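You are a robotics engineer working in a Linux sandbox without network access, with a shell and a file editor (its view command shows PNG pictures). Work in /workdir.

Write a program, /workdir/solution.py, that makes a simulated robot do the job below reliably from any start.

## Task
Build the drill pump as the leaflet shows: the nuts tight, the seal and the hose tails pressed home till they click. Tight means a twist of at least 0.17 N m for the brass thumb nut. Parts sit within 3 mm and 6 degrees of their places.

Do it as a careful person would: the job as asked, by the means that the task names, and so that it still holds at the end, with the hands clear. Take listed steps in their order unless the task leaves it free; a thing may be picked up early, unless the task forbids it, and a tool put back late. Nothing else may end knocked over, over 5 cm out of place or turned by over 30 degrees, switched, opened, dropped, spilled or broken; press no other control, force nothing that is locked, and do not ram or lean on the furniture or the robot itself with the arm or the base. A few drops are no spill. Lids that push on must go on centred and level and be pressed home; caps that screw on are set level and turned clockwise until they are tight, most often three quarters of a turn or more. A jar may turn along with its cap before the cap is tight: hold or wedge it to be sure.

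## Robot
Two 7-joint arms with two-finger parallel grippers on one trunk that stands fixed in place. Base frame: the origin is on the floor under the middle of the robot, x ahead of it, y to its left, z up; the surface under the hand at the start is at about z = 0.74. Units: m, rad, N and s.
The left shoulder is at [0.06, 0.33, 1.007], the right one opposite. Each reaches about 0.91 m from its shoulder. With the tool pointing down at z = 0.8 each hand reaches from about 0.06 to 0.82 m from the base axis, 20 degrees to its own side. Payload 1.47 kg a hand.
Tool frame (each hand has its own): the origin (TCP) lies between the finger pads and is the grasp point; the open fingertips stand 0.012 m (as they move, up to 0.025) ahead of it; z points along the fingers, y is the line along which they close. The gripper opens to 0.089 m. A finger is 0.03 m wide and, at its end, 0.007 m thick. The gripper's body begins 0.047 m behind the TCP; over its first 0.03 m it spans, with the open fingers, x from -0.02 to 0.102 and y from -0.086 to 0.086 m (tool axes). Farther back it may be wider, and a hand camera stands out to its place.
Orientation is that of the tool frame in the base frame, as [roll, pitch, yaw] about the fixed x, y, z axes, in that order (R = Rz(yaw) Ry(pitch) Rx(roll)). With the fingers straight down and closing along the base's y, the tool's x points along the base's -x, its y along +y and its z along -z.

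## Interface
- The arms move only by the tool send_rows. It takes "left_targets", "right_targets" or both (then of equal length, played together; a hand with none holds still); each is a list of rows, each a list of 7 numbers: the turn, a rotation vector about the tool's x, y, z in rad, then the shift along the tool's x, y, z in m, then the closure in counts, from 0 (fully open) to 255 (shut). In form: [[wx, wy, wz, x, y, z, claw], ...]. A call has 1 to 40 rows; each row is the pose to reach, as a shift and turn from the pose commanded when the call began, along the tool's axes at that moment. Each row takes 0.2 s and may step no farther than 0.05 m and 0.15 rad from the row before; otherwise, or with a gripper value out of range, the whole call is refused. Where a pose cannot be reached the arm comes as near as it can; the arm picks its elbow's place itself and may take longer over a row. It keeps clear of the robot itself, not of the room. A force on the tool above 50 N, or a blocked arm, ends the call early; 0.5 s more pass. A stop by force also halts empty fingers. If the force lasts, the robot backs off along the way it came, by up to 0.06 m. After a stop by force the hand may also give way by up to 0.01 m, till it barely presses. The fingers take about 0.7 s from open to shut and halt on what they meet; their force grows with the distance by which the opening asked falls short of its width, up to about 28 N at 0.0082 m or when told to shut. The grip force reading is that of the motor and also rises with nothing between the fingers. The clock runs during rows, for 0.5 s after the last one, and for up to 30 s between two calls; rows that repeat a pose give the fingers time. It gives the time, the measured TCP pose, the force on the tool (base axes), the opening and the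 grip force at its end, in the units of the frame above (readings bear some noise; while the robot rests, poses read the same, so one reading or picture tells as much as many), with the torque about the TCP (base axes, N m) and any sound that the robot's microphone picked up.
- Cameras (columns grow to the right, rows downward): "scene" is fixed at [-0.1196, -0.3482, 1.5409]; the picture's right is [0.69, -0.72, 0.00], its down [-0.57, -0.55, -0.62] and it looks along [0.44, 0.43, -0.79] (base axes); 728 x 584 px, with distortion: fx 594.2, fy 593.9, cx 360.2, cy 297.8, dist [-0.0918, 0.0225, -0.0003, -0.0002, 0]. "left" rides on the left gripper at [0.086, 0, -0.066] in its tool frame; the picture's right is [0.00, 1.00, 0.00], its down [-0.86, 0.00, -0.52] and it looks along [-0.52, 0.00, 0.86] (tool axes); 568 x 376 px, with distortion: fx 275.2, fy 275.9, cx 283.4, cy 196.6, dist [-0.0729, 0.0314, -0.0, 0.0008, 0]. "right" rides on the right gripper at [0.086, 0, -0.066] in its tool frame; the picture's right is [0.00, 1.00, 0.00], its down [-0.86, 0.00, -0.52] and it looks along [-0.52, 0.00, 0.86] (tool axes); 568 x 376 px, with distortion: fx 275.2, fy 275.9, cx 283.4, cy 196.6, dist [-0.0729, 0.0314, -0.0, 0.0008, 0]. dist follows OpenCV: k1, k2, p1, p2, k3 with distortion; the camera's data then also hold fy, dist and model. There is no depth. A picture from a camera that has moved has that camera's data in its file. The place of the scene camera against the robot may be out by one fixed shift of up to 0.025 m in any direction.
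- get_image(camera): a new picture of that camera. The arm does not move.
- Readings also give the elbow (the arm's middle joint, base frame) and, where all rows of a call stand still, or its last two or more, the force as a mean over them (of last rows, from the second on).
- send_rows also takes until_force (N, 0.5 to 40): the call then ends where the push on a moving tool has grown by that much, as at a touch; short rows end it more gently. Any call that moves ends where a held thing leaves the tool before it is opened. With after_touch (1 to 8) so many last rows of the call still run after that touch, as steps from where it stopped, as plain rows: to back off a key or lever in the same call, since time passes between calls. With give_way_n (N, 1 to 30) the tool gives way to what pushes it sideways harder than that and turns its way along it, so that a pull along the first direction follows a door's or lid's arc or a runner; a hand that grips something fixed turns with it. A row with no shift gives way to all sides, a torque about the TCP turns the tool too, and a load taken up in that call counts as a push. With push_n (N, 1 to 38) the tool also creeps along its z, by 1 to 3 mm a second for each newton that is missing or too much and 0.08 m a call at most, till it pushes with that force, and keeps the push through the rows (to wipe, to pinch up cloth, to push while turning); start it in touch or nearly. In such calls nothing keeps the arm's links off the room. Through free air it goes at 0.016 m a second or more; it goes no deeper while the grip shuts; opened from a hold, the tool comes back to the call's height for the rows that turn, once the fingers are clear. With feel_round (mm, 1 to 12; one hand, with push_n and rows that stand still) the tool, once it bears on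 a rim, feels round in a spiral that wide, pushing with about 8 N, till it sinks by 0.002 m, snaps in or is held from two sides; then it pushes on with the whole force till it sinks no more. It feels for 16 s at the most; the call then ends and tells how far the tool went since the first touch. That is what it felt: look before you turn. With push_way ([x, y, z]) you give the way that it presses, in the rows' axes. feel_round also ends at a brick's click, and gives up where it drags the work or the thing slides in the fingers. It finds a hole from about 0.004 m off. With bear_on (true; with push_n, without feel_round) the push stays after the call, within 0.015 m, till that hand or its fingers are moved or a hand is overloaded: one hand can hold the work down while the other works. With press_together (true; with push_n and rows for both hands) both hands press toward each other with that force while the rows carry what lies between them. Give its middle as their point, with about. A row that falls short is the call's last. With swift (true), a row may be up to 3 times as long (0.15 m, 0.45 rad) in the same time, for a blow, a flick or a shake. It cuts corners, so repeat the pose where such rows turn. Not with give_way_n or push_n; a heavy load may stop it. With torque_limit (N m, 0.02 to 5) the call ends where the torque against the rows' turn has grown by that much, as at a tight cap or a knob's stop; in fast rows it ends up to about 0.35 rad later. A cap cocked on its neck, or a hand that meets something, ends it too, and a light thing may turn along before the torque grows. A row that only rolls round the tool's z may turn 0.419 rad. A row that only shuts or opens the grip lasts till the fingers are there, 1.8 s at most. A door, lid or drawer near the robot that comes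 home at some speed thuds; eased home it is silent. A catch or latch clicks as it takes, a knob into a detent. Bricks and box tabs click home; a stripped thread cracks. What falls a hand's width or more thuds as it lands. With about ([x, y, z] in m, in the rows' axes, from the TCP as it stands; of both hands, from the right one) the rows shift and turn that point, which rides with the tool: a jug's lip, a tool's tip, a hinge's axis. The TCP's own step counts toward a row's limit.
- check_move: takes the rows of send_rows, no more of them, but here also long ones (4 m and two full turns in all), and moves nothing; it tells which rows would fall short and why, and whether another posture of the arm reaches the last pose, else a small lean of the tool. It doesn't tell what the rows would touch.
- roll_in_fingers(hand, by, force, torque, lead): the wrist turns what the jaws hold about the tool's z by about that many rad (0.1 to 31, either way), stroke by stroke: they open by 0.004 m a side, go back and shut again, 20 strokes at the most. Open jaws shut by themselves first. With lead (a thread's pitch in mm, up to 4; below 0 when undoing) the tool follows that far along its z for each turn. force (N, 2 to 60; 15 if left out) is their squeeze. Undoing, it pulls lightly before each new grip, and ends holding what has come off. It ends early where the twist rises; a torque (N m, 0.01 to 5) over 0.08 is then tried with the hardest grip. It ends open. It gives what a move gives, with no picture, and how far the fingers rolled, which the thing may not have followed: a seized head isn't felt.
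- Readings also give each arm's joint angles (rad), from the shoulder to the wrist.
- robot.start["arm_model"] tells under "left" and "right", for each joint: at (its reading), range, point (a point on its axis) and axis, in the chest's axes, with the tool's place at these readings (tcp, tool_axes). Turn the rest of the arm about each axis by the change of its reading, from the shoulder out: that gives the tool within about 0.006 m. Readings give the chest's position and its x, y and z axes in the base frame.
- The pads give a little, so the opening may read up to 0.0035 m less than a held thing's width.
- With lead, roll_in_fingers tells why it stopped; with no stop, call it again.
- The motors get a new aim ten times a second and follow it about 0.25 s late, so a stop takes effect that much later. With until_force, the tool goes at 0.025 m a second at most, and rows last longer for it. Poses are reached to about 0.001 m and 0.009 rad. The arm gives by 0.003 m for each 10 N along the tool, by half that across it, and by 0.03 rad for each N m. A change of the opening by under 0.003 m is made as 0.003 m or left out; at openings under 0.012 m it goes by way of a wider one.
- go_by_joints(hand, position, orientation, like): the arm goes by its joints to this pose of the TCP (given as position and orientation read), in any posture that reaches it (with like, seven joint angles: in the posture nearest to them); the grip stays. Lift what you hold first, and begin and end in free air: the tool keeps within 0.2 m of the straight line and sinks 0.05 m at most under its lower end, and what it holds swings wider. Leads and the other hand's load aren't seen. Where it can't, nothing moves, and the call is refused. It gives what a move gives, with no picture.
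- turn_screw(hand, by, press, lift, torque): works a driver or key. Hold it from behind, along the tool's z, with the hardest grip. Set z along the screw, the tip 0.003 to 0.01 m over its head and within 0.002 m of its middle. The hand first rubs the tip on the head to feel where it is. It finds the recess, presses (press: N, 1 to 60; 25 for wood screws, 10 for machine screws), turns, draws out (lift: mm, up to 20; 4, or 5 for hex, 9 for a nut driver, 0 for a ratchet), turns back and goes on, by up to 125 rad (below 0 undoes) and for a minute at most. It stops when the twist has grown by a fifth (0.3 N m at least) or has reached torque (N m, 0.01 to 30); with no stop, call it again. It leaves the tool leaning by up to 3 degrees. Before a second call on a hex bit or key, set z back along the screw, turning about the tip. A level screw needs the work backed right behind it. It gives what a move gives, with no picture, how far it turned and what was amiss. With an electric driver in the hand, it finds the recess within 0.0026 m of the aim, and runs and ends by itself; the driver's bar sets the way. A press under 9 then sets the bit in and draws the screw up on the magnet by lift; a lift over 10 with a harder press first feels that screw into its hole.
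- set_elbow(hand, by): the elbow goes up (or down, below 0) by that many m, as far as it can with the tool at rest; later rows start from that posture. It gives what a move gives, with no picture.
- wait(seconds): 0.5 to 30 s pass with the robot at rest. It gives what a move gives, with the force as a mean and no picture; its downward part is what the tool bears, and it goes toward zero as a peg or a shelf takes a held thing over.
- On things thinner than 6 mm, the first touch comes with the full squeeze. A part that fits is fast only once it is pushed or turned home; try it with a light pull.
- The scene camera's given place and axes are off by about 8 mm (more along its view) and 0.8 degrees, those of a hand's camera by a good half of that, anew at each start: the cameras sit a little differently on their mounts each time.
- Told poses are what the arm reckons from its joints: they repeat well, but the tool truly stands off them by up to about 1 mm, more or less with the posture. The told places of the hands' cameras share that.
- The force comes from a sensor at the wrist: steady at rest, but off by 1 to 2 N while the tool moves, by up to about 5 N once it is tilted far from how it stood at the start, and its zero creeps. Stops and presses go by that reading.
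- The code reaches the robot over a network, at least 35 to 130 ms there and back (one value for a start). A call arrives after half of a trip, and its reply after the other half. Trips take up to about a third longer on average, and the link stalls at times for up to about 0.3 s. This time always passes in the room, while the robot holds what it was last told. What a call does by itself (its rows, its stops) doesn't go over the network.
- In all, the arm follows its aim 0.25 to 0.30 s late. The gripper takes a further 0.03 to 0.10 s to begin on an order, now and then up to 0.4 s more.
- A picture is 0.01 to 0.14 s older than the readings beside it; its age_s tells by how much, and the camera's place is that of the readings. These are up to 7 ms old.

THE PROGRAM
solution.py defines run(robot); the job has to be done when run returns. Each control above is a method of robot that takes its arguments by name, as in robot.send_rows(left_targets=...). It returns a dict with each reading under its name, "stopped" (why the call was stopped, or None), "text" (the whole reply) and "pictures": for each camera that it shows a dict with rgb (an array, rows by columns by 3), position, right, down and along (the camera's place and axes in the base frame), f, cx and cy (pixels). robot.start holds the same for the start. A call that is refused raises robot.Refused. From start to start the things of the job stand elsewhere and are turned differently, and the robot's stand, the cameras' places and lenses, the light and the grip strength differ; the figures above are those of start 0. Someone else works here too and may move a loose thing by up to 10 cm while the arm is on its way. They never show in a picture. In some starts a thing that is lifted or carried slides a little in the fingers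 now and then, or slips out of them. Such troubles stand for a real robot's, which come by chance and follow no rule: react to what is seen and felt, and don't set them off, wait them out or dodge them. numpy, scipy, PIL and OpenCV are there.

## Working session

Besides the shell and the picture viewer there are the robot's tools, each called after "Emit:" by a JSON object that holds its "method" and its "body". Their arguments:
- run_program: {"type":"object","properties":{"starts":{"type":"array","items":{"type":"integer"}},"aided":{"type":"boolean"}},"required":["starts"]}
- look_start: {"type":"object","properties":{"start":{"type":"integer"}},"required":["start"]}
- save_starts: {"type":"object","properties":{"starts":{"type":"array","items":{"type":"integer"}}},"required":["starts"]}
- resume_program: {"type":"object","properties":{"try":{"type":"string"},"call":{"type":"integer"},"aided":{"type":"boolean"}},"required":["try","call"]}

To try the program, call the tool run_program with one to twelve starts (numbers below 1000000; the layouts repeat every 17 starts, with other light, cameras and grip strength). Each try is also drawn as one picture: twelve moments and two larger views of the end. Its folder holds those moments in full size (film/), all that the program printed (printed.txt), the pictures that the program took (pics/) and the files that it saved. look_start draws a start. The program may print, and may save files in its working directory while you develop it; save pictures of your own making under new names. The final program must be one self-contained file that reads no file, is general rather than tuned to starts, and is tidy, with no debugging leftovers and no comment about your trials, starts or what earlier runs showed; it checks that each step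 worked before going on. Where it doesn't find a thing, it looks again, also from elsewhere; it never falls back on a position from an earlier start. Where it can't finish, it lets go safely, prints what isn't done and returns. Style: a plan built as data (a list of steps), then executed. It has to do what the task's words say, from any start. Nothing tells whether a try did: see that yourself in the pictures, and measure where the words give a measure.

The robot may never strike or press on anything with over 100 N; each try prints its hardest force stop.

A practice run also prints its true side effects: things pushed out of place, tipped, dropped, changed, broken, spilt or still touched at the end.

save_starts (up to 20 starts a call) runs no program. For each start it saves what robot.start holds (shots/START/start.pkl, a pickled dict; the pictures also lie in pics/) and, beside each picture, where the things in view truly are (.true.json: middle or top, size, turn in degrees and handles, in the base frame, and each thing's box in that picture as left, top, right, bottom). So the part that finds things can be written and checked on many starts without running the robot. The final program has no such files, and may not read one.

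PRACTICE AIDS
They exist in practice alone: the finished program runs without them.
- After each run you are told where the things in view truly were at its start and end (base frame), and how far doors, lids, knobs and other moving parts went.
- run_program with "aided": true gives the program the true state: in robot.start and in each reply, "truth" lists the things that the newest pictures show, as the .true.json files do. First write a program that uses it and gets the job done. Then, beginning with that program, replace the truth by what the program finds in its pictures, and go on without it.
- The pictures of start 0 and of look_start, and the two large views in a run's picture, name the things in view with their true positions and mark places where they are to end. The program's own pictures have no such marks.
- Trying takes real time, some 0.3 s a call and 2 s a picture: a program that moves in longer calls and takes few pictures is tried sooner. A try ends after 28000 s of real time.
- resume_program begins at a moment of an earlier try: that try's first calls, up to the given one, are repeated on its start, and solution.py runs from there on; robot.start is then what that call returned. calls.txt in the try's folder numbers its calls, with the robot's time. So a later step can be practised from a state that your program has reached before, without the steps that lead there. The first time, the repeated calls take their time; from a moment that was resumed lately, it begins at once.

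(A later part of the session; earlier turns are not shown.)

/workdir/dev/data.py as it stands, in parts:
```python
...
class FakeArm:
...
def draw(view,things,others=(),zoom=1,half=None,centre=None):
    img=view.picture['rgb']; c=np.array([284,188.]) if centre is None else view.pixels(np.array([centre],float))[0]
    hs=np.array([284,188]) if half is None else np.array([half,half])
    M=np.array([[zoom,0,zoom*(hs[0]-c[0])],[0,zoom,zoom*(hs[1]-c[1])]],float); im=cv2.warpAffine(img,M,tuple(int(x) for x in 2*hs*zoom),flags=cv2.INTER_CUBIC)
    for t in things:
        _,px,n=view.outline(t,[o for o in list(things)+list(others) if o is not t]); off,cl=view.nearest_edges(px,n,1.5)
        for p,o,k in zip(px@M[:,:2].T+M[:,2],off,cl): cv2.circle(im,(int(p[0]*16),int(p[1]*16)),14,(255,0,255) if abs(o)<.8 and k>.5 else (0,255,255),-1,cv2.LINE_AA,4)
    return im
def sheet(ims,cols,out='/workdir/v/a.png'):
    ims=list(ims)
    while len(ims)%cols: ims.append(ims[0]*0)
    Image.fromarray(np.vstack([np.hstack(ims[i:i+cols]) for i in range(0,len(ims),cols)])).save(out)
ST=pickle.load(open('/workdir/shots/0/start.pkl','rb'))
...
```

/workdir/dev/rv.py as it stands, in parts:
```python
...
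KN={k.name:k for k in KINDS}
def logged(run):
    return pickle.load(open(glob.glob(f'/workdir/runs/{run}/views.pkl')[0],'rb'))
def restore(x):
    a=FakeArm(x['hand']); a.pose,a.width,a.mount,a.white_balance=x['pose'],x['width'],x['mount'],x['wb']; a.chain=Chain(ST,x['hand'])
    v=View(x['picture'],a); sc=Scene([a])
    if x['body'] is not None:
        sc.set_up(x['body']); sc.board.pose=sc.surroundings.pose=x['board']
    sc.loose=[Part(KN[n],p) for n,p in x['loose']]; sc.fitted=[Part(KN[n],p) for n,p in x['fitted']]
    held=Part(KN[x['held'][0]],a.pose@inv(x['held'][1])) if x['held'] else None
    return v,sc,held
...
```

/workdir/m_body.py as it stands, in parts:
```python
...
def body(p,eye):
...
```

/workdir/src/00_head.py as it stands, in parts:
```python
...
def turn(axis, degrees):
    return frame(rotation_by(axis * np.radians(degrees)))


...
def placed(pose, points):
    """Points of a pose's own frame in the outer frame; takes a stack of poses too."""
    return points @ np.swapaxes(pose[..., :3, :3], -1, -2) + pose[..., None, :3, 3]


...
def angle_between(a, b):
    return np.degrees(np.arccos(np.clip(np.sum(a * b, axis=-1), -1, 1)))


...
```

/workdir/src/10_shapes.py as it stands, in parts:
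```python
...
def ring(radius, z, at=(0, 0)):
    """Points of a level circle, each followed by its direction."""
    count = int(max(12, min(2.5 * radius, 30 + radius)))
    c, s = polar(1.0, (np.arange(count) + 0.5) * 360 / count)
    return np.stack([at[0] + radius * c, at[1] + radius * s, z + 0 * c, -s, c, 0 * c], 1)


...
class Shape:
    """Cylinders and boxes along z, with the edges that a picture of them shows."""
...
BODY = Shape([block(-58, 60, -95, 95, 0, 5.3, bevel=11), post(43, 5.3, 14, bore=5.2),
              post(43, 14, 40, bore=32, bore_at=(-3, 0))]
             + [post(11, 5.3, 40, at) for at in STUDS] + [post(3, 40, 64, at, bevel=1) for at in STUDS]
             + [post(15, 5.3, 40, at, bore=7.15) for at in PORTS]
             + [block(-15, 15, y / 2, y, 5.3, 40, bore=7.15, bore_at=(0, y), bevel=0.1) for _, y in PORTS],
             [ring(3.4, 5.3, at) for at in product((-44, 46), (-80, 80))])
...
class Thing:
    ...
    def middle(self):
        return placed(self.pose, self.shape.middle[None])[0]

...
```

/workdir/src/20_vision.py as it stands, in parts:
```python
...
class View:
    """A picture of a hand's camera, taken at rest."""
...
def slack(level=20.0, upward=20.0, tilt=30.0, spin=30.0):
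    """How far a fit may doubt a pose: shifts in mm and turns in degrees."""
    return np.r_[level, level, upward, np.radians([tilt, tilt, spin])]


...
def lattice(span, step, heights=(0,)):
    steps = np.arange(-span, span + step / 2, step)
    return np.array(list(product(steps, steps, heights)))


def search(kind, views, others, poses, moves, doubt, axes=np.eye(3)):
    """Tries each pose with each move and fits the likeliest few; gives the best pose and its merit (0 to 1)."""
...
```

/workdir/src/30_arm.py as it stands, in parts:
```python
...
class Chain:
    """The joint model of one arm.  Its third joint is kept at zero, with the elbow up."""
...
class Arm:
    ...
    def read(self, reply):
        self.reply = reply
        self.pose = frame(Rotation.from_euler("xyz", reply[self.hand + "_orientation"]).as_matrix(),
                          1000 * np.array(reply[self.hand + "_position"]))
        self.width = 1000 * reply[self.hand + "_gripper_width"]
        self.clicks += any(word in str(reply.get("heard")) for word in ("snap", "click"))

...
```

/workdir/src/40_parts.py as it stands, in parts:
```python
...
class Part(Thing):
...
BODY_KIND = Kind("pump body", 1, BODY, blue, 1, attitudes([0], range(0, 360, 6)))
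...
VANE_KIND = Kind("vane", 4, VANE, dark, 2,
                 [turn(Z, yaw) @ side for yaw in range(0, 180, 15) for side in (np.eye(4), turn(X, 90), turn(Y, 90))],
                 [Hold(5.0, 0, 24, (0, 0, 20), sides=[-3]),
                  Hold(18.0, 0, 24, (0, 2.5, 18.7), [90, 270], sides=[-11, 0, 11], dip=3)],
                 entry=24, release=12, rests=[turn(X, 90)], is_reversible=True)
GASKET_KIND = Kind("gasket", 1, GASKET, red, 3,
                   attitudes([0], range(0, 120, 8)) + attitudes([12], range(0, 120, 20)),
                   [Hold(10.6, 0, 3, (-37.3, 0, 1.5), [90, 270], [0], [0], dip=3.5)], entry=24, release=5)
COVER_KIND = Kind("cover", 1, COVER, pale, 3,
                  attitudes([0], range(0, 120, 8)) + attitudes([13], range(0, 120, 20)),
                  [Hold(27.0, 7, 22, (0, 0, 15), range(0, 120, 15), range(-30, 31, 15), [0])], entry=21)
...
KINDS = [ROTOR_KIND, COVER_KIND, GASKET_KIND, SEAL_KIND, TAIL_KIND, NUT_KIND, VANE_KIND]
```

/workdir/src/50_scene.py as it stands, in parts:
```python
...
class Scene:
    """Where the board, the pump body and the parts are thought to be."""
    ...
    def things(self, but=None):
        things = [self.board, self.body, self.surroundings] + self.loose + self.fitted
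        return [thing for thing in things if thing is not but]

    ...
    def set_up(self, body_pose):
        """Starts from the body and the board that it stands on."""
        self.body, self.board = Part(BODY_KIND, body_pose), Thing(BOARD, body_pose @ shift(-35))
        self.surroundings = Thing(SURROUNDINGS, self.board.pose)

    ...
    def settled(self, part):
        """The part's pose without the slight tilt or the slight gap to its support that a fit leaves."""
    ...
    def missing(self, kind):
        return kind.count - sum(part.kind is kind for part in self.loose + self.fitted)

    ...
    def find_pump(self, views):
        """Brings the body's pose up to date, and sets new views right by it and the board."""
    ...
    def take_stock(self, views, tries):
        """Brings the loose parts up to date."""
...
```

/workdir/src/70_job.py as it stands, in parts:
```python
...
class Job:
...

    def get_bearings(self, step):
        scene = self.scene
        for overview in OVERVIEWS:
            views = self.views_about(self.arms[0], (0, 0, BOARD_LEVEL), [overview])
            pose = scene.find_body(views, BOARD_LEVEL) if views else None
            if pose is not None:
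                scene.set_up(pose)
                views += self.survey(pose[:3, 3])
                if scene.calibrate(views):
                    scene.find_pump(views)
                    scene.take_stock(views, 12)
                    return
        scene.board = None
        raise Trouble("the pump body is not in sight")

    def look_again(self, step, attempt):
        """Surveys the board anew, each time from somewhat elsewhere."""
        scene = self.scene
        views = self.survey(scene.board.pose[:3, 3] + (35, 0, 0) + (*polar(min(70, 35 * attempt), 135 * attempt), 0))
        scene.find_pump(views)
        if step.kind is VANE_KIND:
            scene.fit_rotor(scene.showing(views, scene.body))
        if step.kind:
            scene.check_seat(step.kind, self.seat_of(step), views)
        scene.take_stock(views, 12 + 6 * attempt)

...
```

View /workdir/runs/027_start13/film.png

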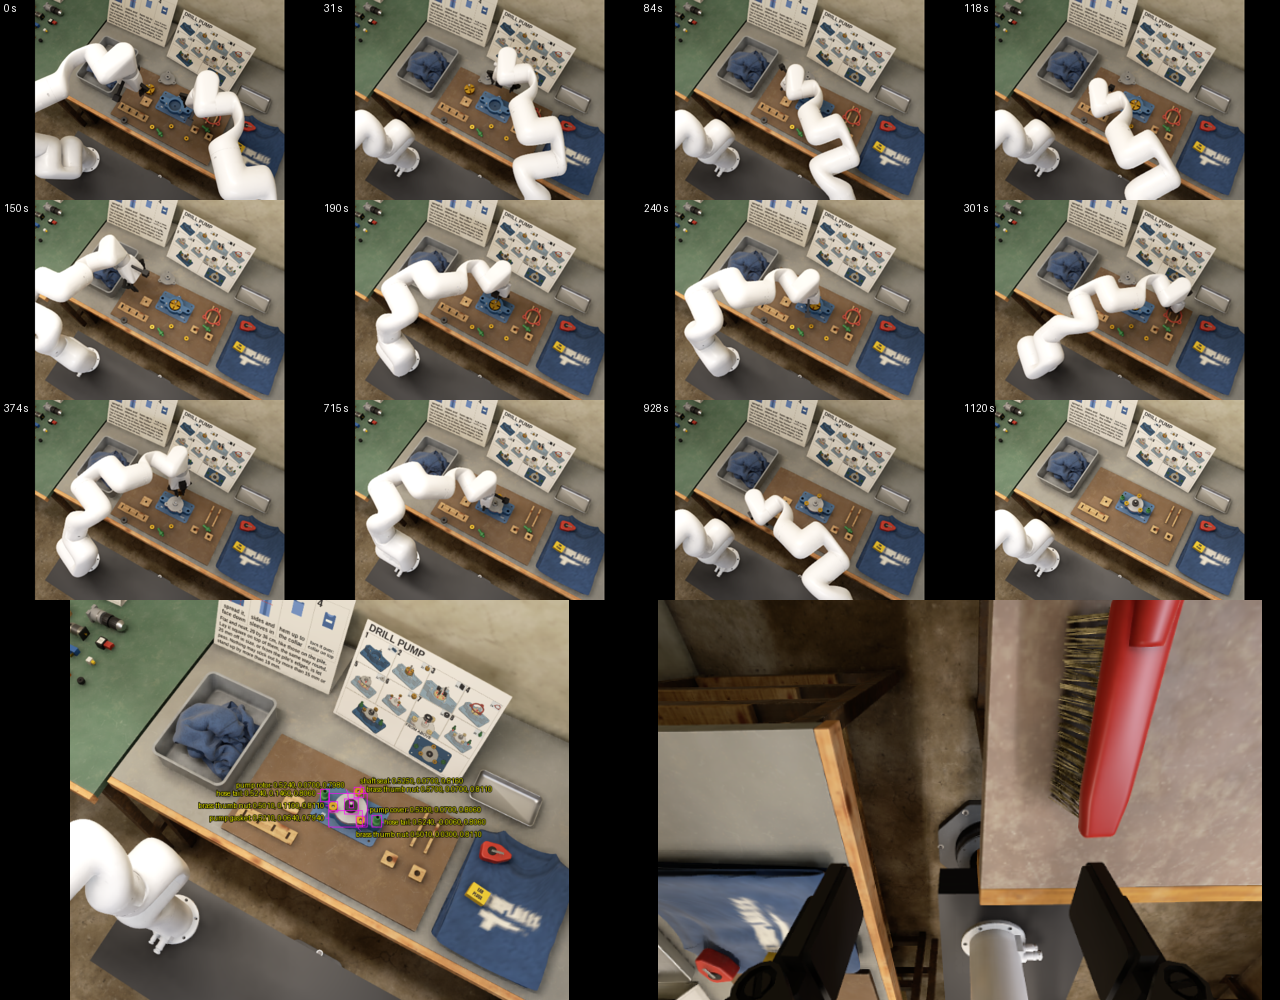

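```bash
cd /workdir && cp -r src src_027 && cp solution.py sol_027.py; sed -n '/set nut 1/,$p' runs/027_start4/log.txt | grep -v 'TROUBLE in put_in' | sed 's/; the commanded.*//' | cut -c1-165
```

```text
== set nut 1 on its stud (t287, real 277, v32)
  pick thumb nut right cost2.5 final=True part [554.1, -31.7, 752.3] tilt0.0 yaw150.0 tooltilt 0>0
   v32 confirm thumb nut True m0.69 moved[-0.3, -0.1, 0.0][0.0, 0.0, 0.0] err[-0.2, 0.2, 0.3]
   v33 grip m0.22 slid[0.0, 0.0, 0.0][0.0, 0.0, 0.0] err[0.4, 0.6, -0.7]
   let go at [471.1, 70.0, 810.0] tilt0.1 yaw-74.6 w24.0
   v34 seat thumb nut 0.0 err[-0.6, -0.2, 0.6]
== tighten nut 1 (t321, real 310, v35)
   v35 seat thumb nut 0.0 err[-0.8, 0.1, 0.7]
   t394 r by31 at [470.4, 69.2, 836.3] w35.1 F[0.0, -0.1, -0.3] j3 -0.6 fingers rolled: 19.548
   t472 r by31 at [470.6, 70.3, 834.6] w34.8 F[0.1, 0.6, -0.1] j3 -0.321 fingers rolled: 17.959 stopped: the twist at the wrist rose to the torque asked for
   v36 confirm pump body True m0.82 moved[0.6, -0.8, -0.1][-0.0, 0.0, -0.4] err[-0.2, 0.1, 0.5]
   v36 seat thumb nut -5.5 err[-0.2, -0.0, 6.5]
== set nut 2 on its stud (t474, real 529, v37)
  pick thumb nut right cost2.5 final=True part [294.5, 88.6, 752.3] tilt0.0 yaw0.0 tooltilt 15>15
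   v37 confirm thumb nut True m0.67 moved[-0.1, 0.2, 0.0][-0.0, 0.0, 0.0] err[-0.6, -0.2, 0.3]
   t493 r  at [320.2, 96.1, 846.6] w0.0 F[0.0, 0.6, -0.5] j3 0.061 stopped in row 5 (right hand): the held thing left the tool
   TROUBLE in insert the right arm did not get through: stopped in row 5 (right hand): the held thing left the tool
   let go at [317.3, 93.5, 815.5] tilt1.8 yaw-16.0 w0.0
   v38 seat thumb nut None err[-69.1, 40.5, 6.8]
   stock [424.8, 69.6, 752.8] tilt0.0 yaw-0.2 [('b nut', 0.47)] missing []
  pick thumb nut left cost3.1 final=True part [309.3, 107.8, 754.2] tilt15.8 yaw0.8 tooltilt 1>15
   v48 confirm thumb nut True m0.35 moved[2.3, -4.0, -0.0][0.2, -0.1, 9.1] err[4.6, -4.1, -0.2]
   TROUBLE in pick the fingers did not get the thumb nut
   v49 seat thumb nut None err[-69.1, 40.7, 6.9]
   stock [424.8, 69.8, 752.9] tilt0.0 yaw-0.2 [('b nut', 0.48)] missing []
  pick thumb nut right cost3.1 final=True part [314.9, 108.8, 751.7] tilt27.2 yaw150.1 tooltilt 12>15
   v59 confirm thumb nut False m0.31 moved[0.0, 0.0, 0.0][0.0, 0.0, -0.0] err[2.2, -0.3, -3.3]
   TROUBLE in pick the thumb nut is not where it was
   v60 seat thumb nut None err[-69.4, 40.2, 6.5]
   v69 confirm seal True m0.65 moved[0.2, -0.7, -0.0][0.0, -0.0, -0.0] err[-0.7, 0.3, 0.8]
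   stock [424.4, 69.3, 752.5] tilt0.0 yaw-0.2 [('b nut', 0.47)] missing []
  pick thumb nut right cost4.2 final=True part [312.7, 104.7, 752.4] tilt36.8 yaw120.2 tooltilt 22>15
   v70 confirm thumb nut False m0.24 moved[0.0, 0.0, 0.0][-0.0, 0.0, 0.0] err[1.7, -1.2, -3.4]
   TROUBLE in pick the thumb nut is not where it was
   v71 seat thumb nut None err[-69.4, 40.3, 6.9]
   stock [424.4, 69.4, 752.9] tilt0.0 yaw-0.2 [] missing []
  pick thumb nut left cost6.5 final=True part [218.5, -157.8, 751.7] tilt87.2 yaw173.5 tooltilt 27>60
   v81 confirm thumb nut True m0.69 moved[-1.5, 1.9, 0.2][-0.1, -1.9, 2.3] err[-1.0, 1.1, 1.1]
   v82 grip m0.49 slid[0.0, 0.0, 0.0][-0.0, -0.0, -0.0] err[0.3, 2.2, 0.1]
   v82 confirm pump body True m0.78 moved[0.4, 1.3, -0.4][0.1, 0.1, -0.1] err[-0.1, 1.6, 0.5]
   let go at [402.3, 110.7, 809.6] tilt0.1 yaw-135.3 w24.0
   v83 seat thumb nut 0.0 err[-0.0, 2.0, 0.3]
== tighten nut 2 (t766, real 746, v84)
   v84 confirm pump body True m0.80 moved[-0.3, -1.2, 0.7][-0.0, -0.0, 0.2] err[-0.6, 0.8, 1.0]
   v84 seat thumb nut 0.0 err[-0.5, 0.7, 1.0]
   t838 l by31 at [401.5, 109.9, 838.2] w35.9 F[0.2, -0.2, -0.5] j3 0.335 fingers rolled: 18.326
   t898 l by31 at [401.3, 109.6, 835.7] w35.9 F[-0.3, 0.0, -0.3] j3 0.309 fingers rolled: 15.708
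   t931 l by31 at [401.1, 110.2, 835.0] w35.6 F[-0.2, -0.4, -0.6] j3 0.288 fingers rolled: 4.049 stopped: the twist at the wrist rose to the torque asked for
   v85 seat thumb nut -6.2 err[-0.4, -0.1, 6.8]
== set nut 3 on its stud (t932, real 969, v86)
  pick thumb nut left cost8.3 final=True part [300.1, 107.2, 764.5] tilt91.3 yaw-150.5 tooltilt 31>60
   v86 confirm thumb nut True m0.73 moved[0.5, 0.3, -0.3][0.3, -0.9, -0.2] err[-0.2, 0.2, 1.1]
   t949 l  at [321.9, 116.7, 813.1] w0.0 F[-0.4, 0.0, 0.2] j3 0.127 stopped in row 6 (left hand): the held thing left the tool
   TROUBLE in pick the left arm did not get through: stopped in row 6 (left hand): the held thing left the tool
   let go at [300.6, 106.7, 794.8] tilt90.4 yaw-129.5 w0.0
   v87 seat thumb nut None err[-69.7, -38.9, 6.8]
   stock [424.5, 69.9, 752.8] tilt0.0 yaw-0.3 [] missing []
  pick thumb nut right cost2.5 final=True part [303.5, 109.1, 752.3] tilt0.0 yaw89.8 tooltilt 15>15
   v97 confirm thumb nut True m0.67 moved[-0.2, -0.0, 0.0][0.0, 0.0, -0.0] err[-0.7, 0.1, 0.3]
   v98 grip m0.51 slid[0.0, 0.0, 0.0][-0.0, 0.0, -0.0] err[-1.1, 0.3, -0.0]
   t1018 r until4 at [404.9, 34.0, 845.0] w24.0 F[-0.4, 1.2, -1.1] j3 -0.136 FORCE
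   let go at [401.4, 30.2, 810.2] tilt0.0 yaw74.7 w24.0
   v99 seat thumb nut 0.0 err[-0.7, -0.0, 0.9]
== tighten nut 3 (t1022, real 1036, v100)
   v100 seat thumb nut 0.0 err[-0.6, 0.3, 0.8]
   t1095 r by31 at [400.4, 29.1, 835.5] w34.8 F[-0.7, 0.7, -0.6] j3 -1.0 fingers rolled: 18.85
   t1154 r by31 at [398.9, 28.4, 832.2] w34.8 F[-0.4, 0.6, -0.5] j3 -0.997 fingers rolled: 15.708
   t1188 r by31 at [399.1, 28.0, 831.1] w34.8 F[-0.3, 0.6, -0.5] j3 -0.286 fingers rolled: 4.067 stopped: the twist at the wrist rose to the torque asked for
   v101 confirm pump body True m0.83 moved[-2.3, -2.6, -0.0][-0.0, 0.0, -0.6] err[-0.9, 0.5, 0.8]
   v101 seat thumb nut -6.1 err[-0.4, -0.1, 6.9]
== set the seal on the shaft (t1190, real 1301, v102)
  pick seal right cost4.9 final=True part [355.0, 354.5, 752.3] tilt0.0 yaw0.0 tooltilt 15>15
   v102 confirm seal True m0.68 moved[1.0, -0.5, 0.0][-0.0, -0.0, 0.0] err[-0.0, 0.0, 0.8]
   v103 grip m0.68 slid[0.0, 0.0, 0.0][0.0, -0.0, 0.0] err[0.2, -0.2, -0.5]
   let go at [422.4, 67.0, 812.7] tilt0.3 yaw119.5 w34.8
== press the seal home (t1223, real 1332, v105)
   t1238 r until26 at [423.7, 69.8, 848.2] w16.7 F[-0.2, -0.4, 0.0] j3 -0.33 heard: snap FORCE
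== set hose tail 1 into its port (t1240, real 1348, v106)
  pick hose tail left cost7.9 final=True part [363.6, -121.2, 764.5] tilt89.5 yaw68.5 tooltilt 45>45
   v106 confirm hose tail True m0.62 moved[0.2, 1.2, -0.5][1.2, -1.8, 0.0] err[0.1, 1.6, 1.2]
   v107 grip m0.62 slid[-1.9, 0.0, 1.2][-0.0, -8.0, 0.0] err[-0.6, 0.4, 1.2]
   v107 confirm pump body True m0.41 moved[2.3, 5.1, 0.6][-0.0, -0.0, -0.2] err[0.5, 4.1, 1.2]
   t1281 l until4 at [443.0, 158.0, 848.4] w13.2 F[-0.5, 0.3, 1.1] j3 -0.483 FORCE
   t1282 l until6 at [443.2, 157.8, 848.4] w13.2 F[-0.7, 0.1, 0.5] j3 -0.48 FORCE
   t1300 l feel_3 at [443.8, 158.8, 845.6] w13.2 F[-1.0, -4.2, 8.4] j3 -0.44 the left tool went since the first touch: [0.0004, 0.0007, -0.0025]
   v108 grip m0.08 slid[0.0, 0.0, 0.0][-0.0, 0.0, -0.0] err[-1.2, 1.6, -1.1]
   v108 confirm pump body True m0.85 moved[-0.6, -2.6, -0.6][0.1, 0.1, -0.1] err[-0.1, 1.4, 0.6]
   t1304 l until4 at [442.2, 155.1, 844.6] w13.2 F[-0.4, 0.1, 0.8] j3 -0.44 FORCE
   t1305 l until6 at [442.5, 154.9, 844.6] w13.2 F[-0.5, 0.2, 0.9] j3 -0.438 FORCE
   t1322 l feel_3 at [444.6, 155.5, 841.9] w13.2 F[-4.1, -1.3, 10.9] j3 -0.401 the left tool went since the first touch: [0.0017, 0.0002, -0.0025]
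   let go at [425.8, 146.1, 787.7] tilt0.9 yaw-152.5 w13.2
   v109 seat hose tail None err[72.0, 28.2, 42.4]
   v110 seat hose tail None err[71.8, 27.3, 42.8]
   stock [423.4, 68.3, 752.8] tilt0.0 yaw-1.0 [] missing []
  pick hose tail right cost8.5 final=True part [326.3, -78.4, 764.3] tilt88.8 yaw89.0 tooltilt 29>60
   v120 confirm hose tail True m0.46 moved[0.1, -0.7, -0.0][0.0, -0.0, 1.1] err[-0.3, -0.0, -0.2]
   v121 grip m0.32 slid[0.0, 0.0, 0.0][-0.0, -0.0, -0.0] err[0.2, 0.5, 0.9]
   let go at [425.7, 144.5, 783.7] tilt0.2 yaw-30.8 w13.5
== press hose tail 1 home (t1404, real 1549, v123)
   t1424 r until26 at [425.5, 144.8, 855.2] w0.0 F[-0.6, 0.6, 0.5] j3 0.848 heard: snap FORCE
== set hose tail 2 into its port (t1425, real 1580, v124)
  pick hose tail right cost24.0 final=False part [329.1, 109.8, 764.0] tilt87.5 yaw19.9 tooltilt 49>45
   v124 confirm hose tail True m0.55 moved[0.2, -1.1, -0.1][0.3, -0.5, 1.0] err[0.0, -0.7, 0.2]
   t1449 r  at [339.9, 100.7, 853.4] w0.0 F[-0.6, 0.6, -0.3] j3 0.506 stopped in row 5 (right hand): the held thing left the tool
   TROUBLE in lay_down the right arm did not get through: stopped in row 5 (right hand): the held thing left the tool
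   let go at [316.4, 77.7, 831.9] tilt96.5 yaw-138.5 w0.0
   v125 seat hose tail None err[59.4, -114.6, 43.0]
   stock [423.7, 68.4, 753.0] tilt0.0 yaw-1.0 [] missing []
   v135 seat hose tail None err[59.0, -114.5, 43.2]
   stock [423.3, 68.5, 753.2] tilt0.0 yaw-1.0 [] missing []
   v145 seat hose tail None err[58.8, -114.6, 42.5]
   stock [423.1, 68.4, 752.5] tilt0.0 yaw-1.0 [] missing []
   v155 seat hose tail None err[59.2, -114.7, 42.9]
   stock [423.4, 68.3, 752.9] tilt0.0 yaw-1.0 [] missing []
   v165 seat hose tail None err[59.1, -114.3, 43.0]
   stock [423.5, 68.7, 753.0] tilt0.0 yaw-1.0 [] missing []
```

```bash
cd /workdir && Z=2 D=60 python dev/rv.py 027_start4 48 59 70 107 108 109 && python - <<'EOF'
exec(open('/workdir/dev/rv.py').read())
L=logged('027_start4')
for n in (39,48,50,59,61,70,72,86,126,170):
    print(n,[(t['name'][-4:],t['centre'],t.get('tilt'),t.get('yaw')) for t in L[n]['truth'] if ('nut' in t['name'] and n<100 or 'tail' in t['name'] and n>100) and t['centre'][0]<.38 and t['centre'][1]>0])
EOF
```

```text
39 [(' nut', [0.306, 0.11, 0.763], 90, 112.0)]
48 [(' nut', [0.306, 0.11, 0.763], 90, 112.0)]
50 [(' nut', [0.309, 0.111, 0.763], 90, 114.0)]
59 [(' nut', [0.309, 0.111, 0.763], 90, 114.0)]
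61 [(' nut', [0.309, 0.111, 0.763], 90, 114.0)]
70 [(' nut', [0.309, 0.111, 0.763], 90, 114.0)]
72 [(' nut', [0.309, 0.111, 0.763], 90, 114.0)]
86 [(' nut', [0.309, 0.111, 0.763], 90, 114.0)]
126 [('tail', [0.363, 0.107, 0.765], 90, 106.0)]
170 [('tail', [0.363, 0.107, 0.765], 90, 106.0)]
```

View /workdir/v/a.png

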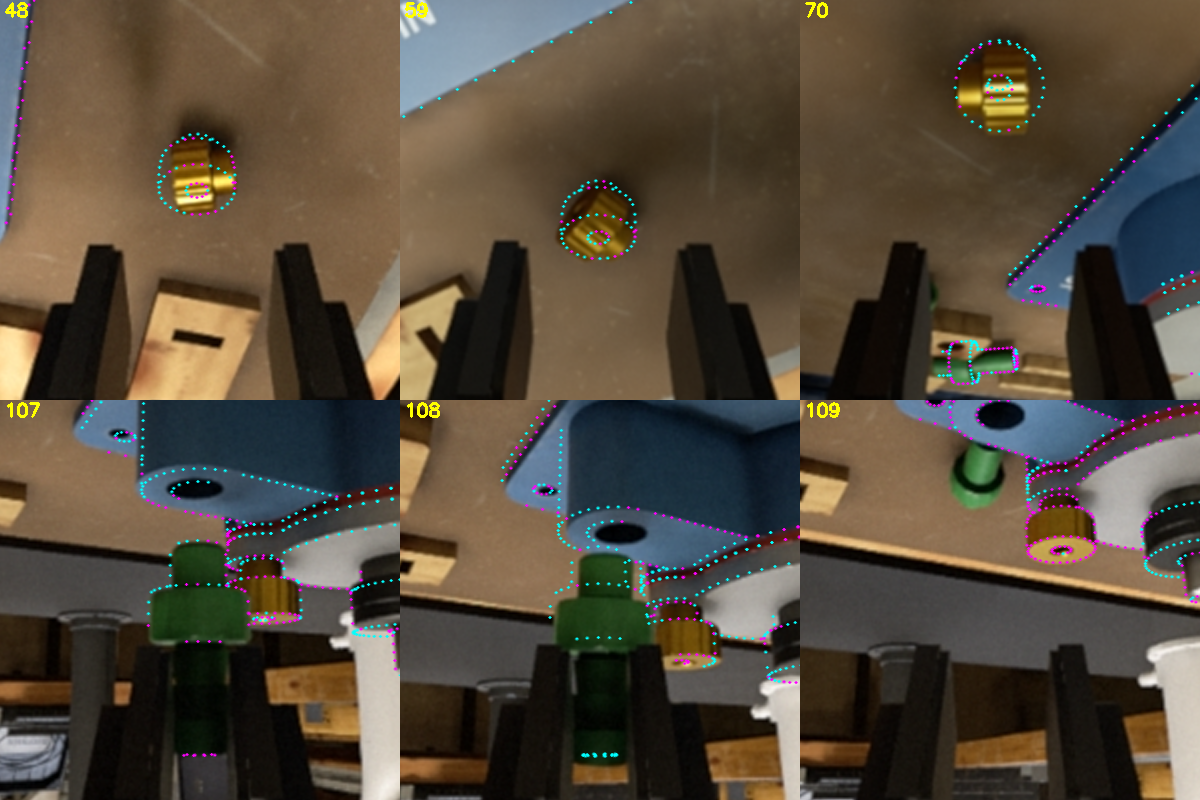

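```bash
cd /workdir && cat > dev/tr.sh <<'EOF'
#!/bin/sh
# compact view of what went wrong in runs with the given prefix
for d in /workdir/runs/$1*; do echo "#### $d"; grep -v 'TROUBLE in put_in\|TROUBLE in stand_over\|seat .* None err\[-\?[0-9][0-9]' $d/log.txt | sed 's/; the commanded.*//; s/the [a-z]* tool went since the first touch/went/; s/ j3 [-0-9.]*//; s/TROUBLE in \([a-z_]*\) the [a-z]* arm did not get through.*left the tool/SLIP \1/' | grep -B${B:-2} -A${A:-0} 'TROUBLE\|feel_\|NOWAY\|NOREACH\|refused\|SLIP' | grep -v '^--\|stopped in row . (.*left the tool' | cut -c1-150; done
EOF
chmod +x dev/tr.sh; for s in 13 5 14 0 9; do dev/tr.sh 027_start$s; done; grep -h 'rotor turn' runs/027*/log.txt | awk '{printf "%s/%s ", $4,$6}'; echo; grep -h 'until[23]6' runs/027*/log.txt | awk '{print $3, $7, $(NF-1)}' | sort | uniq -c
```

```text
#### /workdir/runs/027_start13
   v14 confirm vane True m0.52 moved[0.1, 0.3, -0.0][-0.0, -0.0, 0.1] err[0.6, -0.4, -0.1]
   SLIP pick
  pick hose tail right cost11.6 final=False part [492.3, -156.6, 764.1] tilt89.4 yaw33.8 tooltilt 1>0
   v66 confirm hose tail False m0.23 moved[0.0, 0.0, 0.0][0.0, 0.0, -0.0] err[3.8, 11.8, -0.7]
   TROUBLE in pick the hose tail is not where it was
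#### /workdir/runs/027_start5
  pick hose tail left cost9.6 final=True part [262.4, -159.7, 765.1] tilt89.7 yaw45.8 tooltilt 30>60
   v55 confirm hose tail False m0.33 moved[0.0, 0.0, 0.0][0.0, 0.0, -0.0] err[3.3, 12.6, 0.3]
   TROUBLE in pick the hose tail is not where it was
#### /workdir/runs/027_start14
   v12 grip m0.50 slid[0.0, 0.0, 0.0][0.0, 0.0, -0.0] err[-0.9, 0.5, 4.2]
   t89 r until4 at [475.1, 69.9, 833.4] w9.9 F[0.4, 0.3, -2.9] FORCE
   t107 r feel_3 at [474.0, 69.3, 832.5] w9.9 F[2.0, 1.0, 2.5] went: [-0.0007, -0.0006, -0.0009]
   t142 r until4 at [497.2, 69.3, 829.8] w4.8 F[-0.2, -0.3, -0.4] FORCE
   t143 r until6 at [497.5, 69.3, 829.3] w4.8 F[-0.3, 0.0, -0.1] FORCE
   t153 r feel_3 at [502.1, 60.5, 816.5] w4.8 F[4.0, 1.2, 6.3] went: [0.0051, -0.009, -0.0001]
   v26 confirm gasket True m0.72 moved[-1.0, -0.2, -0.0][0.0, -0.0, 0.1] err[-0.6, 0.2, 1.2]
   SLIP insert
  pick gasket left cost5.3 final=True part [521.7, -136.0, 762.7] tilt0.0 yaw2.4 tooltilt 0>0
   v37 confirm gasket True m0.75 moved[-1.7, 0.3, 0.0][0.0, 0.0, -0.1] err[-0.1, 0.6, 1.2]
   TROUBLE in pick the fingers did not get the gasket
  pick cover left cost4.1 final=True part [568.8, 328.9, 752.7] tilt0.0 yaw161.4 tooltilt 15>15
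   v51 confirm cover True m0.77 moved[2.0, -2.1, -0.0][-0.0, 0.0, 0.0] err[-7.9, 9.1, 0.7]
   TROUBLE in pick the fingers did not get the cover
   v62 confirm cover True m0.76 moved[0.6, -0.1, -0.0][-0.0, 0.0, -0.1] err[4.1, 11.4, 0.7]
   SLIP insert
   t800 l until4 at [462.8, 100.3, 847.0] w23.9 F[-0.4, 0.7, 0.1] FORCE
   t802 l until6 at [462.7, 100.3, 846.8] w23.9 F[-0.4, 0.8, -0.1] FORCE
   t804 l feel_3 at [461.9, 100.4, 839.7] w23.9 F[0.5, -0.4, 0.0] went: [-0.001, 0.0004, -0.007] stopped in row 2 (left hand): it sank and bears again
   t1320 l until4 at [461.2, -28.5, 845.0] w12.7 F[0.6, 1.1, -0.7] FORCE
   t1321 l until6 at [461.2, -28.5, 845.0] w12.7 F[0.8, 1.0, -0.7] FORCE
   t1324 l feel_3 at [460.2, -29.2, 835.4] w12.7 F[0.4, -0.1, 0.6] went: [-0.0008, -0.0005, -0.0092] stopped in row 2 (left hand): it sank and bears a
#### /workdir/runs/027_start0
   v66 grip m0.47 slid[0.0, 0.0, 0.0][-0.0, -0.0, -0.0] err[0.2, -0.2, 0.2]
   v66 confirm pump body False m0.31 moved[0.0, 0.0, 0.0][0.0, 0.0, -0.0] err[-0.1, 0.5, 0.1]
   TROUBLE in insert the pump body is not where it was
#### /workdir/runs/027_start9
   t992 l until4 at [439.7, 11.6, 853.7] w11.9 F[-1.0, -0.9, -1.1] FORCE
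   t994 l until6 at [440.1, 11.2, 844.8] w11.9 F[-0.8, -0.6, -0.1] FORCE
   t1006 l until4 at [440.6, 11.8, 847.3] w0.0 F[0.6, -0.2, -0.6] FORCE
   t1007 l until6 at [440.7, 11.7, 846.2] w0.0 F[1.2, 0.5, -0.6] FORCE
   t1015 l feel_3 at [451.6, 23.6, 805.1] w0.0 F[1.3, 0.0, 3.8] went: [0.01, 0.0114, -0.0394]
  pick hose tail left cost11.7 final=False part [301.7, -231.8, 764.5] tilt89.4 yaw-98.1 tooltilt 1>0
   v58 confirm hose tail False m0.33 moved[0.0, 0.0, 0.0][0.0, -0.0, 0.0] err[-4.9, -12.8, -0.2]
   TROUBLE in pick the hose tail is not where it was
0.1/0.0 0.2/0.0 0.4/0.0 1.1/0.0 1.0/0.0 1.6/0.0 0.8/0.0 0.3/0.0 1.2/1.0 -0.4/1.0 0.6/1.0 2.2/1.0 2.0/1.0 1.1/1.0 1.5/1.0 1.3/1.0 1.0/1.0 -2.2/-2.0 -1.9/-2.0 -1.5/-2.0 -1.5/-2.0 -2.6/-2.0 -0.5/-1.0 -1.0/-1.0 -0.6/-1.0 -0.5/0.0 -0.2/0.0 0.4/0.0 0.8/0.0 0.7/0.0 0.2/0.0 0.3/0.0 -2.2/-2.0 0.0/0.0 -0.7/0.0 -0.0/0.0 0.4/0.0 0.9/0.0 1.6/1.0 0.5/1.0 0.7/1.0 -0.4/0.0 -0.2/0.0 -0.7/0.0 -0.7/-1.0 -0.3/-1.0 -0.3/-1.0 -0.5/-1.0 -0.6/-1.0 
      1 until26 847.7] heard:
      1 until26 848.1] snap
      1 until26 848.2] snap
      1 until26 848.5] snap
      1 until26 848.8] 0.229
      1 until26 848.8] 0.278
      1 until26 853.3] snap
      1 until26 854.4] snap
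      3 until26 854.6] snap
      2 until26 854.7] snap
      1 until26 854.8] snap
      1 until26 855.0] snap
      2 until26 855.2] snap
      1 until36 847.3] heard:
      1 until36 847.7] snap
```

```bash
cd /workdir && grep -B6 -A8 't992 l' runs/027_start9/log.txt | cut -c1-200; echo; grep -A9 'pick gasket left' runs/027_start14/log.txt | head -14| cut -c1-200;  grep -A5 'pick cover left' runs/027_start14/log.txt | head -8| cut -c1-200; echo; grep -B7 -A3 'seat thumb nut None' runs/027_start0/log.txt | cut -c1-200 | head -30; python - <<'EOF'
exec(open('/workdir/dev/rv.py').read())
ims=[]
for run,n in (('027_start14',37),('027_start14',51),('027_start0',66),('027_start9',58)):
    x=logged(run)[n]; v,sc,held=restore(x); ims.append(draw(v,[t for t in [sc.body,held]+sc.fitted+sc.loose if t]))
sheet(ims,2)
EOF
```

```text
== press the seal home (t939, real 1098, v52)
   t954 r until26 at [427.1, -78.9, 848.1] w17.3 F[-0.6, -1.1, 1.6] j3 0.319 heard: snap FORCE
== set hose tail 1 into its port (t956, real 1116, v53)
  pick hose tail left cost8.2 final=True part [324.4, -132.4, 765.1] tilt91.0 yaw22.8 tooltilt 31>60
   v53 confirm hose tail True m0.40 moved[1.6, -2.5, -0.0][-0.0, -0.0, -5.0] err[-11.3, -3.7, -0.4]
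   v54 grip m0.22 slid[0.0, 0.0, 0.0][-0.0, -0.0, 0.0] err[1.5, -0.1, 11.8]
   t992 l until4 at [439.7, 11.6, 853.7] w11.9 F[-1.0, -0.9, -1.1] j3 0.291 FORCE
   t994 l until6 at [440.1, 11.2, 844.8] w11.9 F[-0.8, -0.6, -0.1] j3 0.29 FORCE
   t999 l feel_3 at [443.7, 11.1, 843.9] w0.0 F[0.2, 0.7, -0.2] j3 0.288 the left tool went since the first touch: [0.004, -0.0001, -0.0009] stopped in row 2 (left hand): the held thing left the tool;
   v55 grip m0.34 slid[0.0, 0.0, 0.0][-0.0, -0.0, 0.0] err[4.5, -1.7, 25.9]
   t1006 l until4 at [440.6, 11.8, 847.3] w0.0 F[0.6, -0.2, -0.6] j3 0.29 FORCE
   t1007 l until6 at [440.7, 11.7, 846.2] w0.0 F[1.2, 0.5, -0.6] j3 0.29 FORCE
   t1015 l feel_3 at [451.6, 23.6, 805.1] w0.0 F[1.3, 0.0, 3.8] j3 0.267 the left tool went since the first touch: [0.01, 0.0114, -0.0394]
   let go at [436.0, 7.7, 754.6] tilt1.2 yaw-134.4 w0.0
== press hose tail 1 home (t1018, real 1190, v57)

  pick gasket left cost5.3 final=True part [521.7, -136.0, 762.7] tilt0.0 yaw2.4 tooltilt 0>0
   v37 confirm gasket True m0.75 moved[-1.7, 0.3, 0.0][0.0, 0.0, -0.1] err[-0.1, 0.6, 1.2]
   TROUBLE in pick the fingers did not get the gasket
   TROUBLE in put_in the fingers did not get the gasket
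   t343 l  at [483.0, -137.2, 814.3] w0.0 F[-0.1, 0.1, -0.4] j3 0.033 stopped in row 3 (left hand): the held thing left the tool; the commanded pose is now the measured one
   v38 seat gasket None err[-39.1, 200.4, 31.5]
   stock [479.8, 63.5, 753.0] tilt0.1 yaw-0.8 [] missing []
  pick gasket right cost5.4 final=True part [519.0, -136.8, 762.7] tilt0.0 yaw1.7 tooltilt 0>0
   v48 confirm gasket True m0.71 moved[-1.2, -0.6, -0.0][0.0, -0.0, 0.0] err[-1.2, -0.2, 1.2]
   t396 r until3 at [535.7, -104.0, 786.8] w18.8 F[-0.3, -0.4, 0.2] j3 -0.136 FORCE
  pick cover left cost4.1 final=True part [568.8, 328.9, 752.7] tilt0.0 yaw161.4 tooltilt 15>15
   v51 confirm cover True m0.77 moved[2.0, -2.1, -0.0][-0.0, 0.0, 0.0] err[-7.9, 9.1, 0.7]
   TROUBLE in pick the fingers did not get the cover
   TROUBLE in put_in the fingers did not get the cover
   v52 seat cover None err[-36.3, -189.9, 44.5]
   v53 confirm cover False m0.07 moved[0.0, 0.0, 0.0][-0.0, -0.0, 0.0] err[41.1, 76.1, 0.7]
--
  pick cover left cost3.3 final=True part [521.0, 260.7, 752.7] tilt0.0 yaw43.3 tooltilt 15>15

   let go at [304.8, 9.6, 764.2] tilt89.8 yaw0.4 w22.8
  pick thumb nut right cost6.5 final=True part [304.8, 9.6, 764.2] tilt89.8 yaw0.4 tooltilt 30>60
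   v46 confirm thumb nut True m0.59 moved[-4.5, 0.4, -0.4][-1.5, -0.0, 0.6] err[0.3, 0.0, 0.6]
   v47 grip m0.11 slid[0.0, 0.0, 0.0][0.0, -0.0, -0.0] err[2.1, -1.6, 0.5]
   t835 r until4 at [410.4, -39.7, 839.4] w24.1 F[1.2, 2.0, 0.1] j3 0.12 FORCE
   t836 r until6 at [410.4, -39.7, 832.9] w24.1 F[2.3, -0.2, -0.1] j3 0.122 FORCE
   let go at [402.2, -22.6, 809.1] tilt0.1 yaw103.3 w24.1
   v48 seat thumb nut None err[0.7, -1.0, 0.2]
   TROUBLE in put_in the thumb nut is not down in its seat
   v49 seat thumb nut 0.0 err[-0.0, -0.7, -0.1]
   stock [425.2, 17.5, 752.0] tilt0.1 yaw-1.8 [] missing []
```

View /workdir/v/a.png

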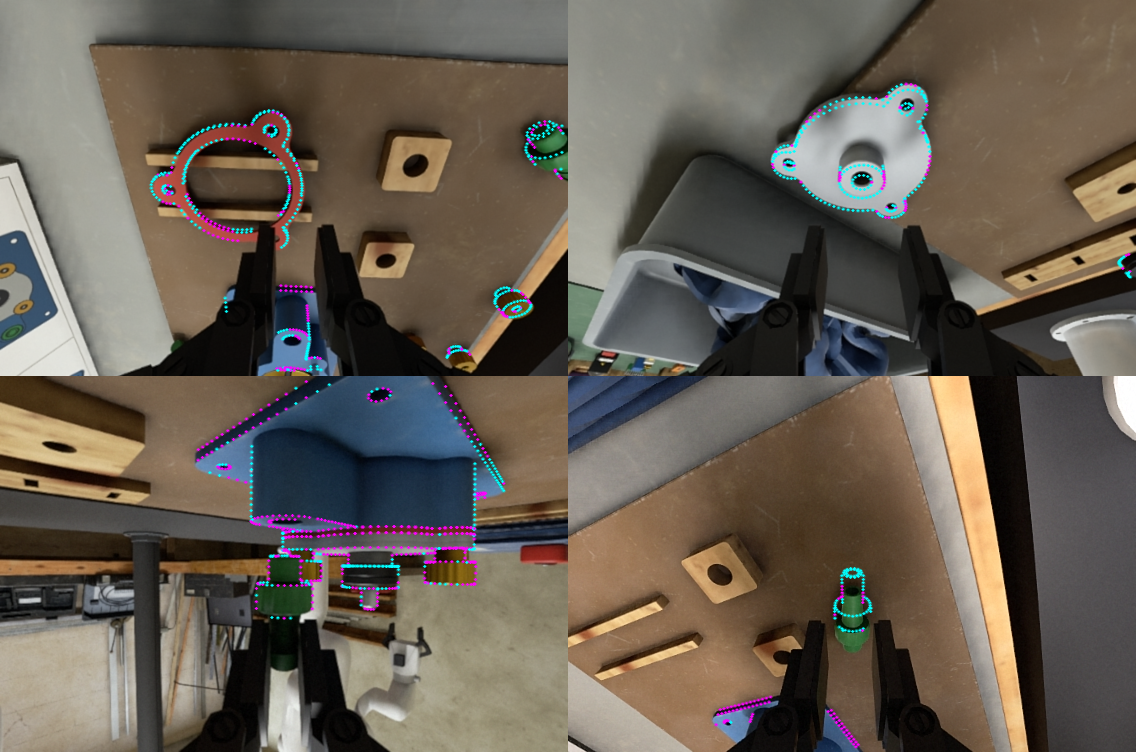

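```bash
cd /workdir && cat > dev/t_body.py <<'EOF'
exec(open('/workdir/dev/rv.py').read())
def compound(sc):
    solids=list(BODY.solids)
    for p in sc.fitted:
        if p.kind in (VANE_KIND,): continue
        off=(inv(sc.body.pose)@p.pose)[:3,3]
        solids+=[s._replace(centre=tuple(off+s.centre),bore_at=tuple(off[:2]+s.bore_at)) for s in p.shape.solids]
    return Shape(solids,[ring(3.4, 5.3, at) for at in product((-44, 46), (-80, 80))])
class K: pass
rng=np.random.default_rng(0)
for run in sorted(glob.glob('/workdir/runs/'+sys.argv[1]+'*')):
    L=logged(run.split('/')[-1])
    for n,x in enumerate(L):
        tilt=angle_between(x['pose'][:3,2],-Z)
        if x['held'] and x['tag']=='insert' and tilt>35:
            v,sc,held=restore(x); T=[t for y in L[n:n+6] for t in y['truth'] if t['name'] in('pump rotor','shaft seal') and t['centre'][2]>.797]
            if not T: continue
            c=1000*np.array(T[0]['centre'][:2]); line=f"{run[-2:]} v{n} t{tilt:.0f} prior{np.round(sc.body.pose[:2,3]-c,1)}"
            k=K(); k.shape=compound(sc); k.colour=blue; k.shape.core=BODY.core
            start=sc.settled(sc.body)
            for kind,others in ((BODY_KIND,sc.things(but=sc.body)+[held]),(k,[sc.board,held])):
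                t0=time.time(); line+=' |'
                for spins,span in (([-1,0,1],2),(range(-9,10,3),7)):
                    pose,m=search(kind,[v],others,[start@turn(Z,s) for s in spins],lattice(span,1),slack(3,0.5,0.1,3))
                    line+=' %.2f%s'%(m,np.round(pose[:2,3]-c,1))
                line+=' %.1fs'%(time.time()-t0)
            print(line)
EOF
OMP_NUM_THREADS=1 python dev/t_body.py 027
```

```text
t0 v40 t45 prior[ 0.5 -0.7] | 0.67[-0.6 -0.4] 0.67[-0.6 -0.4] 0.4s | 0.61[-0.7 -0.3] 0.61[-0.7 -0.3] 0.4s
t0 v47 t60 prior[ 0.8 -0.7] | 0.70[ 1.1 -0.8] 0.70[ 1.1 -0.8] 0.3s | 0.49[ 1.1 -1.3] 0.49[ 1.1 -1.2] 0.4s
t0 v66 t60 prior[-0.1  0.5] | 0.84[-0.6  0.1] 0.39[-4.1 -4.8] 0.3s | 0.74[-0.6  0.1] 0.74[-0.6  0.1] 0.5s
t0 v79 t60 prior[0.  0.5] | 0.83[-0.2  0.4] 0.83[-0.2  0.4] 0.3s | 0.73[-0.1  0.4] 0.73[-0.1  0.4] 0.5s
t0 v83 t60 prior[0.2 0.1] | 0.65[0.  0.4] 0.65[0.  0.4] 0.3s | 0.66[0.1 0.4] 0.66[0.1 0.4] 0.6s
13 v63 t60 prior[ 0.5 -0.4] | 0.78[ 0.2 -0.3] 0.78[ 0.2 -0.3] 0.3s | 0.37[ 0.3 -0.2] 0.37[ 0.3 -0.2] 0.6s
13 v78 t45 prior[ 0.2 -0.8] | 0.75[-0.  -1.9] 0.75[-0.  -1.9] 0.4s | 0.67[ 0.1 -1.9] 0.67[ 0.1 -1.9] 0.7s
14 v96 t45 prior[-0.7  0.4] | 0.75[-1.6  0.2] 0.75[-1.6  0.2] 0.4s | 0.69[-1.6  0.2] 0.69[-1.6  0.2] 0.5s
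14 v100 t60 prior[-0.3  0.6] | 0.64[-1.6  0.4] 0.64[-1.6  0.4] 0.3s | 0.32[-1.8  0.1] 0.32[-1.8  0.1] 0.7s
t4 v82 t60 prior[-0.6  0.4] | 0.78[-0.1  1.7] 0.78[-0.1  1.7] 0.3s | 0.69[-0.1  1.7] 0.69[-0.1  1.7] 0.4s
t4 v107 t45 prior[-1.8 -1. ] | 0.81[0.1 1.5] 0.41[0.5 4. ] 0.3s | 0.66[0.2 1.5] 0.66[0.2 1.5] 0.5s
t4 v108 t37 prior[0.5 4. ] | 0.85[-0.1  1.5] 0.85[-0.1  1.4] 0.3s | 0.67[0.1 1.5] 0.67[0.1 1.5] 0.6s
t4 v121 t60 prior[-0.6  0.3] | 0.80[-0.5  0.1] 0.80[-0.5  0.1] 0.3s | 0.37[-0.6  0.1] 0.37[-0.6  0.1] 0.6s
t5 v52 t60 prior[ 0.1 -0.2] | 0.71[1.5 0.1] 0.72[0.9 0.2] 0.3s | 0.63[1.9 0.1] 0.62[1.9 0.1] 0.5s
t5 v67 t60 prior[ 0.2 -0.3] | 0.61[-0.8  0. ] 0.60[-0.8  0. ] 0.3s | 0.58[-0.8 -0.1] 0.58[-0.8 -0.1] 0.6s
t9 v45 t45 prior[ 0.1 -0.1] | 0.79[-0.2 -0.2] 0.79[-0.2 -0.2] 0.3s | 0.66[-0.2 -0.2] 0.66[-0.2 -0.2] 0.4s
t9 v54 t60 prior[-0.1  0.8] | 0.85[-0.4  0.9] 0.85[-0.4  0.9] 0.3s | 0.76[-0.3  0.9] 0.76[-0.3  0.9] 0.5s
t9 v55 t60 prior[-0.4  0.9] | 0.81[-0.3  1.1] 0.81[-0.3  1.1] 0.3s | 0.74[-0.1  1.1] 0.75[-0.1  1.1] 0.5s
t9 v72 t44 prior[-0.2  1. ] | 0.81[-0.8  0.7] 0.81[-0.8  0.7] 0.3s | 0.69[-0.7  0.6] 0.69[-0.7  0.6] 0.7s
```

```bash
cd /workdir && cat > dev/t_find.py <<'EOF'
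# re-runs the logged surveys; prints parts that are misplaced
exec(open('/workdir/dev/rv.py').read())
def surveys(L):
    out=[]; cur=[]
    for n,x in enumerate(L):
        if x['tag'] in('get_bearings','look_again') and len(cur)<(11 if x['tag']=='get_bearings' else 10): cur.append(n)
        else:
            if cur: out.append(cur)
            cur=[n] if x['tag']=='look_again' else []
    return out+[cur]*bool(cur)
def rebuild(L,ns):
    last=L[min(ns[-1]+1,len(L)-1)]; arms={}
    for h in('left','right'):
        y=next((y for y in L[11:] if y['hand']==h),None)
        if y is None: return None
        a=arms[h]=FakeArm(h); a.mount,a.white_balance,a.chain=y['mount'],y['wb'],Chain(ST,h)
    V=[]; T=[]
    for n in ns:
        x=L[n]; a=arms[x['hand']]; a.pose,a.width=x['pose'],x['width']; V.append(View(x['picture'],a))
        for t in x['truth']:
            if 'centre' in t and not any(u['name']==t['name'] and norm(np.subtract(u['centre'],t['centre']))<.015 for u in T): T.append(t)
    sc=Scene(list(arms.values())); sc.set_up(last['body']); sc.board.pose=sc.surroundings.pose=last['board']
    sc.fitted=[Part(KN[k],p) for k,p in last['fitted']]
    return sc,V,T
def report(sc,T):
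    line=''
    for p in sc.loose:
        c=placed(p.pose,np.array([[0,0,p.shape.middle[2]]]))[0]; t=min((t for t in T if p.kind.name in t['name']),key=lambda t:norm(1000*np.array(t['centre'])-c),default=None)
        if t is None: line+=f' [{p.kind.name} untold]'; continue
        d=norm(1000*np.array(t['centre'])-c); tilt=angle_between(p.pose[:3,2],Z)
        if d>(10 if p.kind in(COVER_KIND,GASKET_KIND) else 4.5) or abs(tilt-t['tilt'])>10: line+=f" [{p.kind.name[-5:]} d{d:.0f} tilt{tilt:.0f}/{t['tilt']} m{p.merit:.2f}]"
    return line+''.join(' MISSING '+k.name for k in KINDS if sc.missing(k))
if sys.argv[0].endswith('t_find.py'):
  for run in sorted(sum((glob.glob('/workdir/runs/'+a+'*') for a in sys.argv[1:]),[])):
    L=logged(run.split('/')[-1])
    for ns in surveys(L)[:int(os.environ.get('N',3))]:
        r=rebuild(L,ns)
        if r is None: continue
        sc,V,T=r; t0=time.time(); sc.find_pump(V); sc.take_stock(V,12)
        print(run[-11:],ns[0],report(sc,T),'%.0fs'%(time.time()-t0),flush=True)
EOF
export OMP_NUM_THREADS=1; python dev/t_find.py 027_start4 027_start5 027_start9 > /tmp/a.txt & python dev/t_find.py 027_start0 027_start1 > /tmp/b.txt; wait; cat /tmp/a.txt /tmp/b.txt
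```

```text
/027_start4 0  18s
/027_start4 38  [b nut d3 tilt16/90 m0.47] 8s
/027_start4 49  [b nut d4 tilt27/90 m0.49] 9s
/027_start5 0  19s
/027_start5 56  2s
/027_start9 0  15s
/027_start9 59  2s
/027_start0 0  18s
/027_start0 49  4s
/027_start0 68  3s
027_start13 0  25s
027_start13 15  17s
027_start13 67  2s
027_start14 0  15s
027_start14 27  12s
027_start14 38  14s
```

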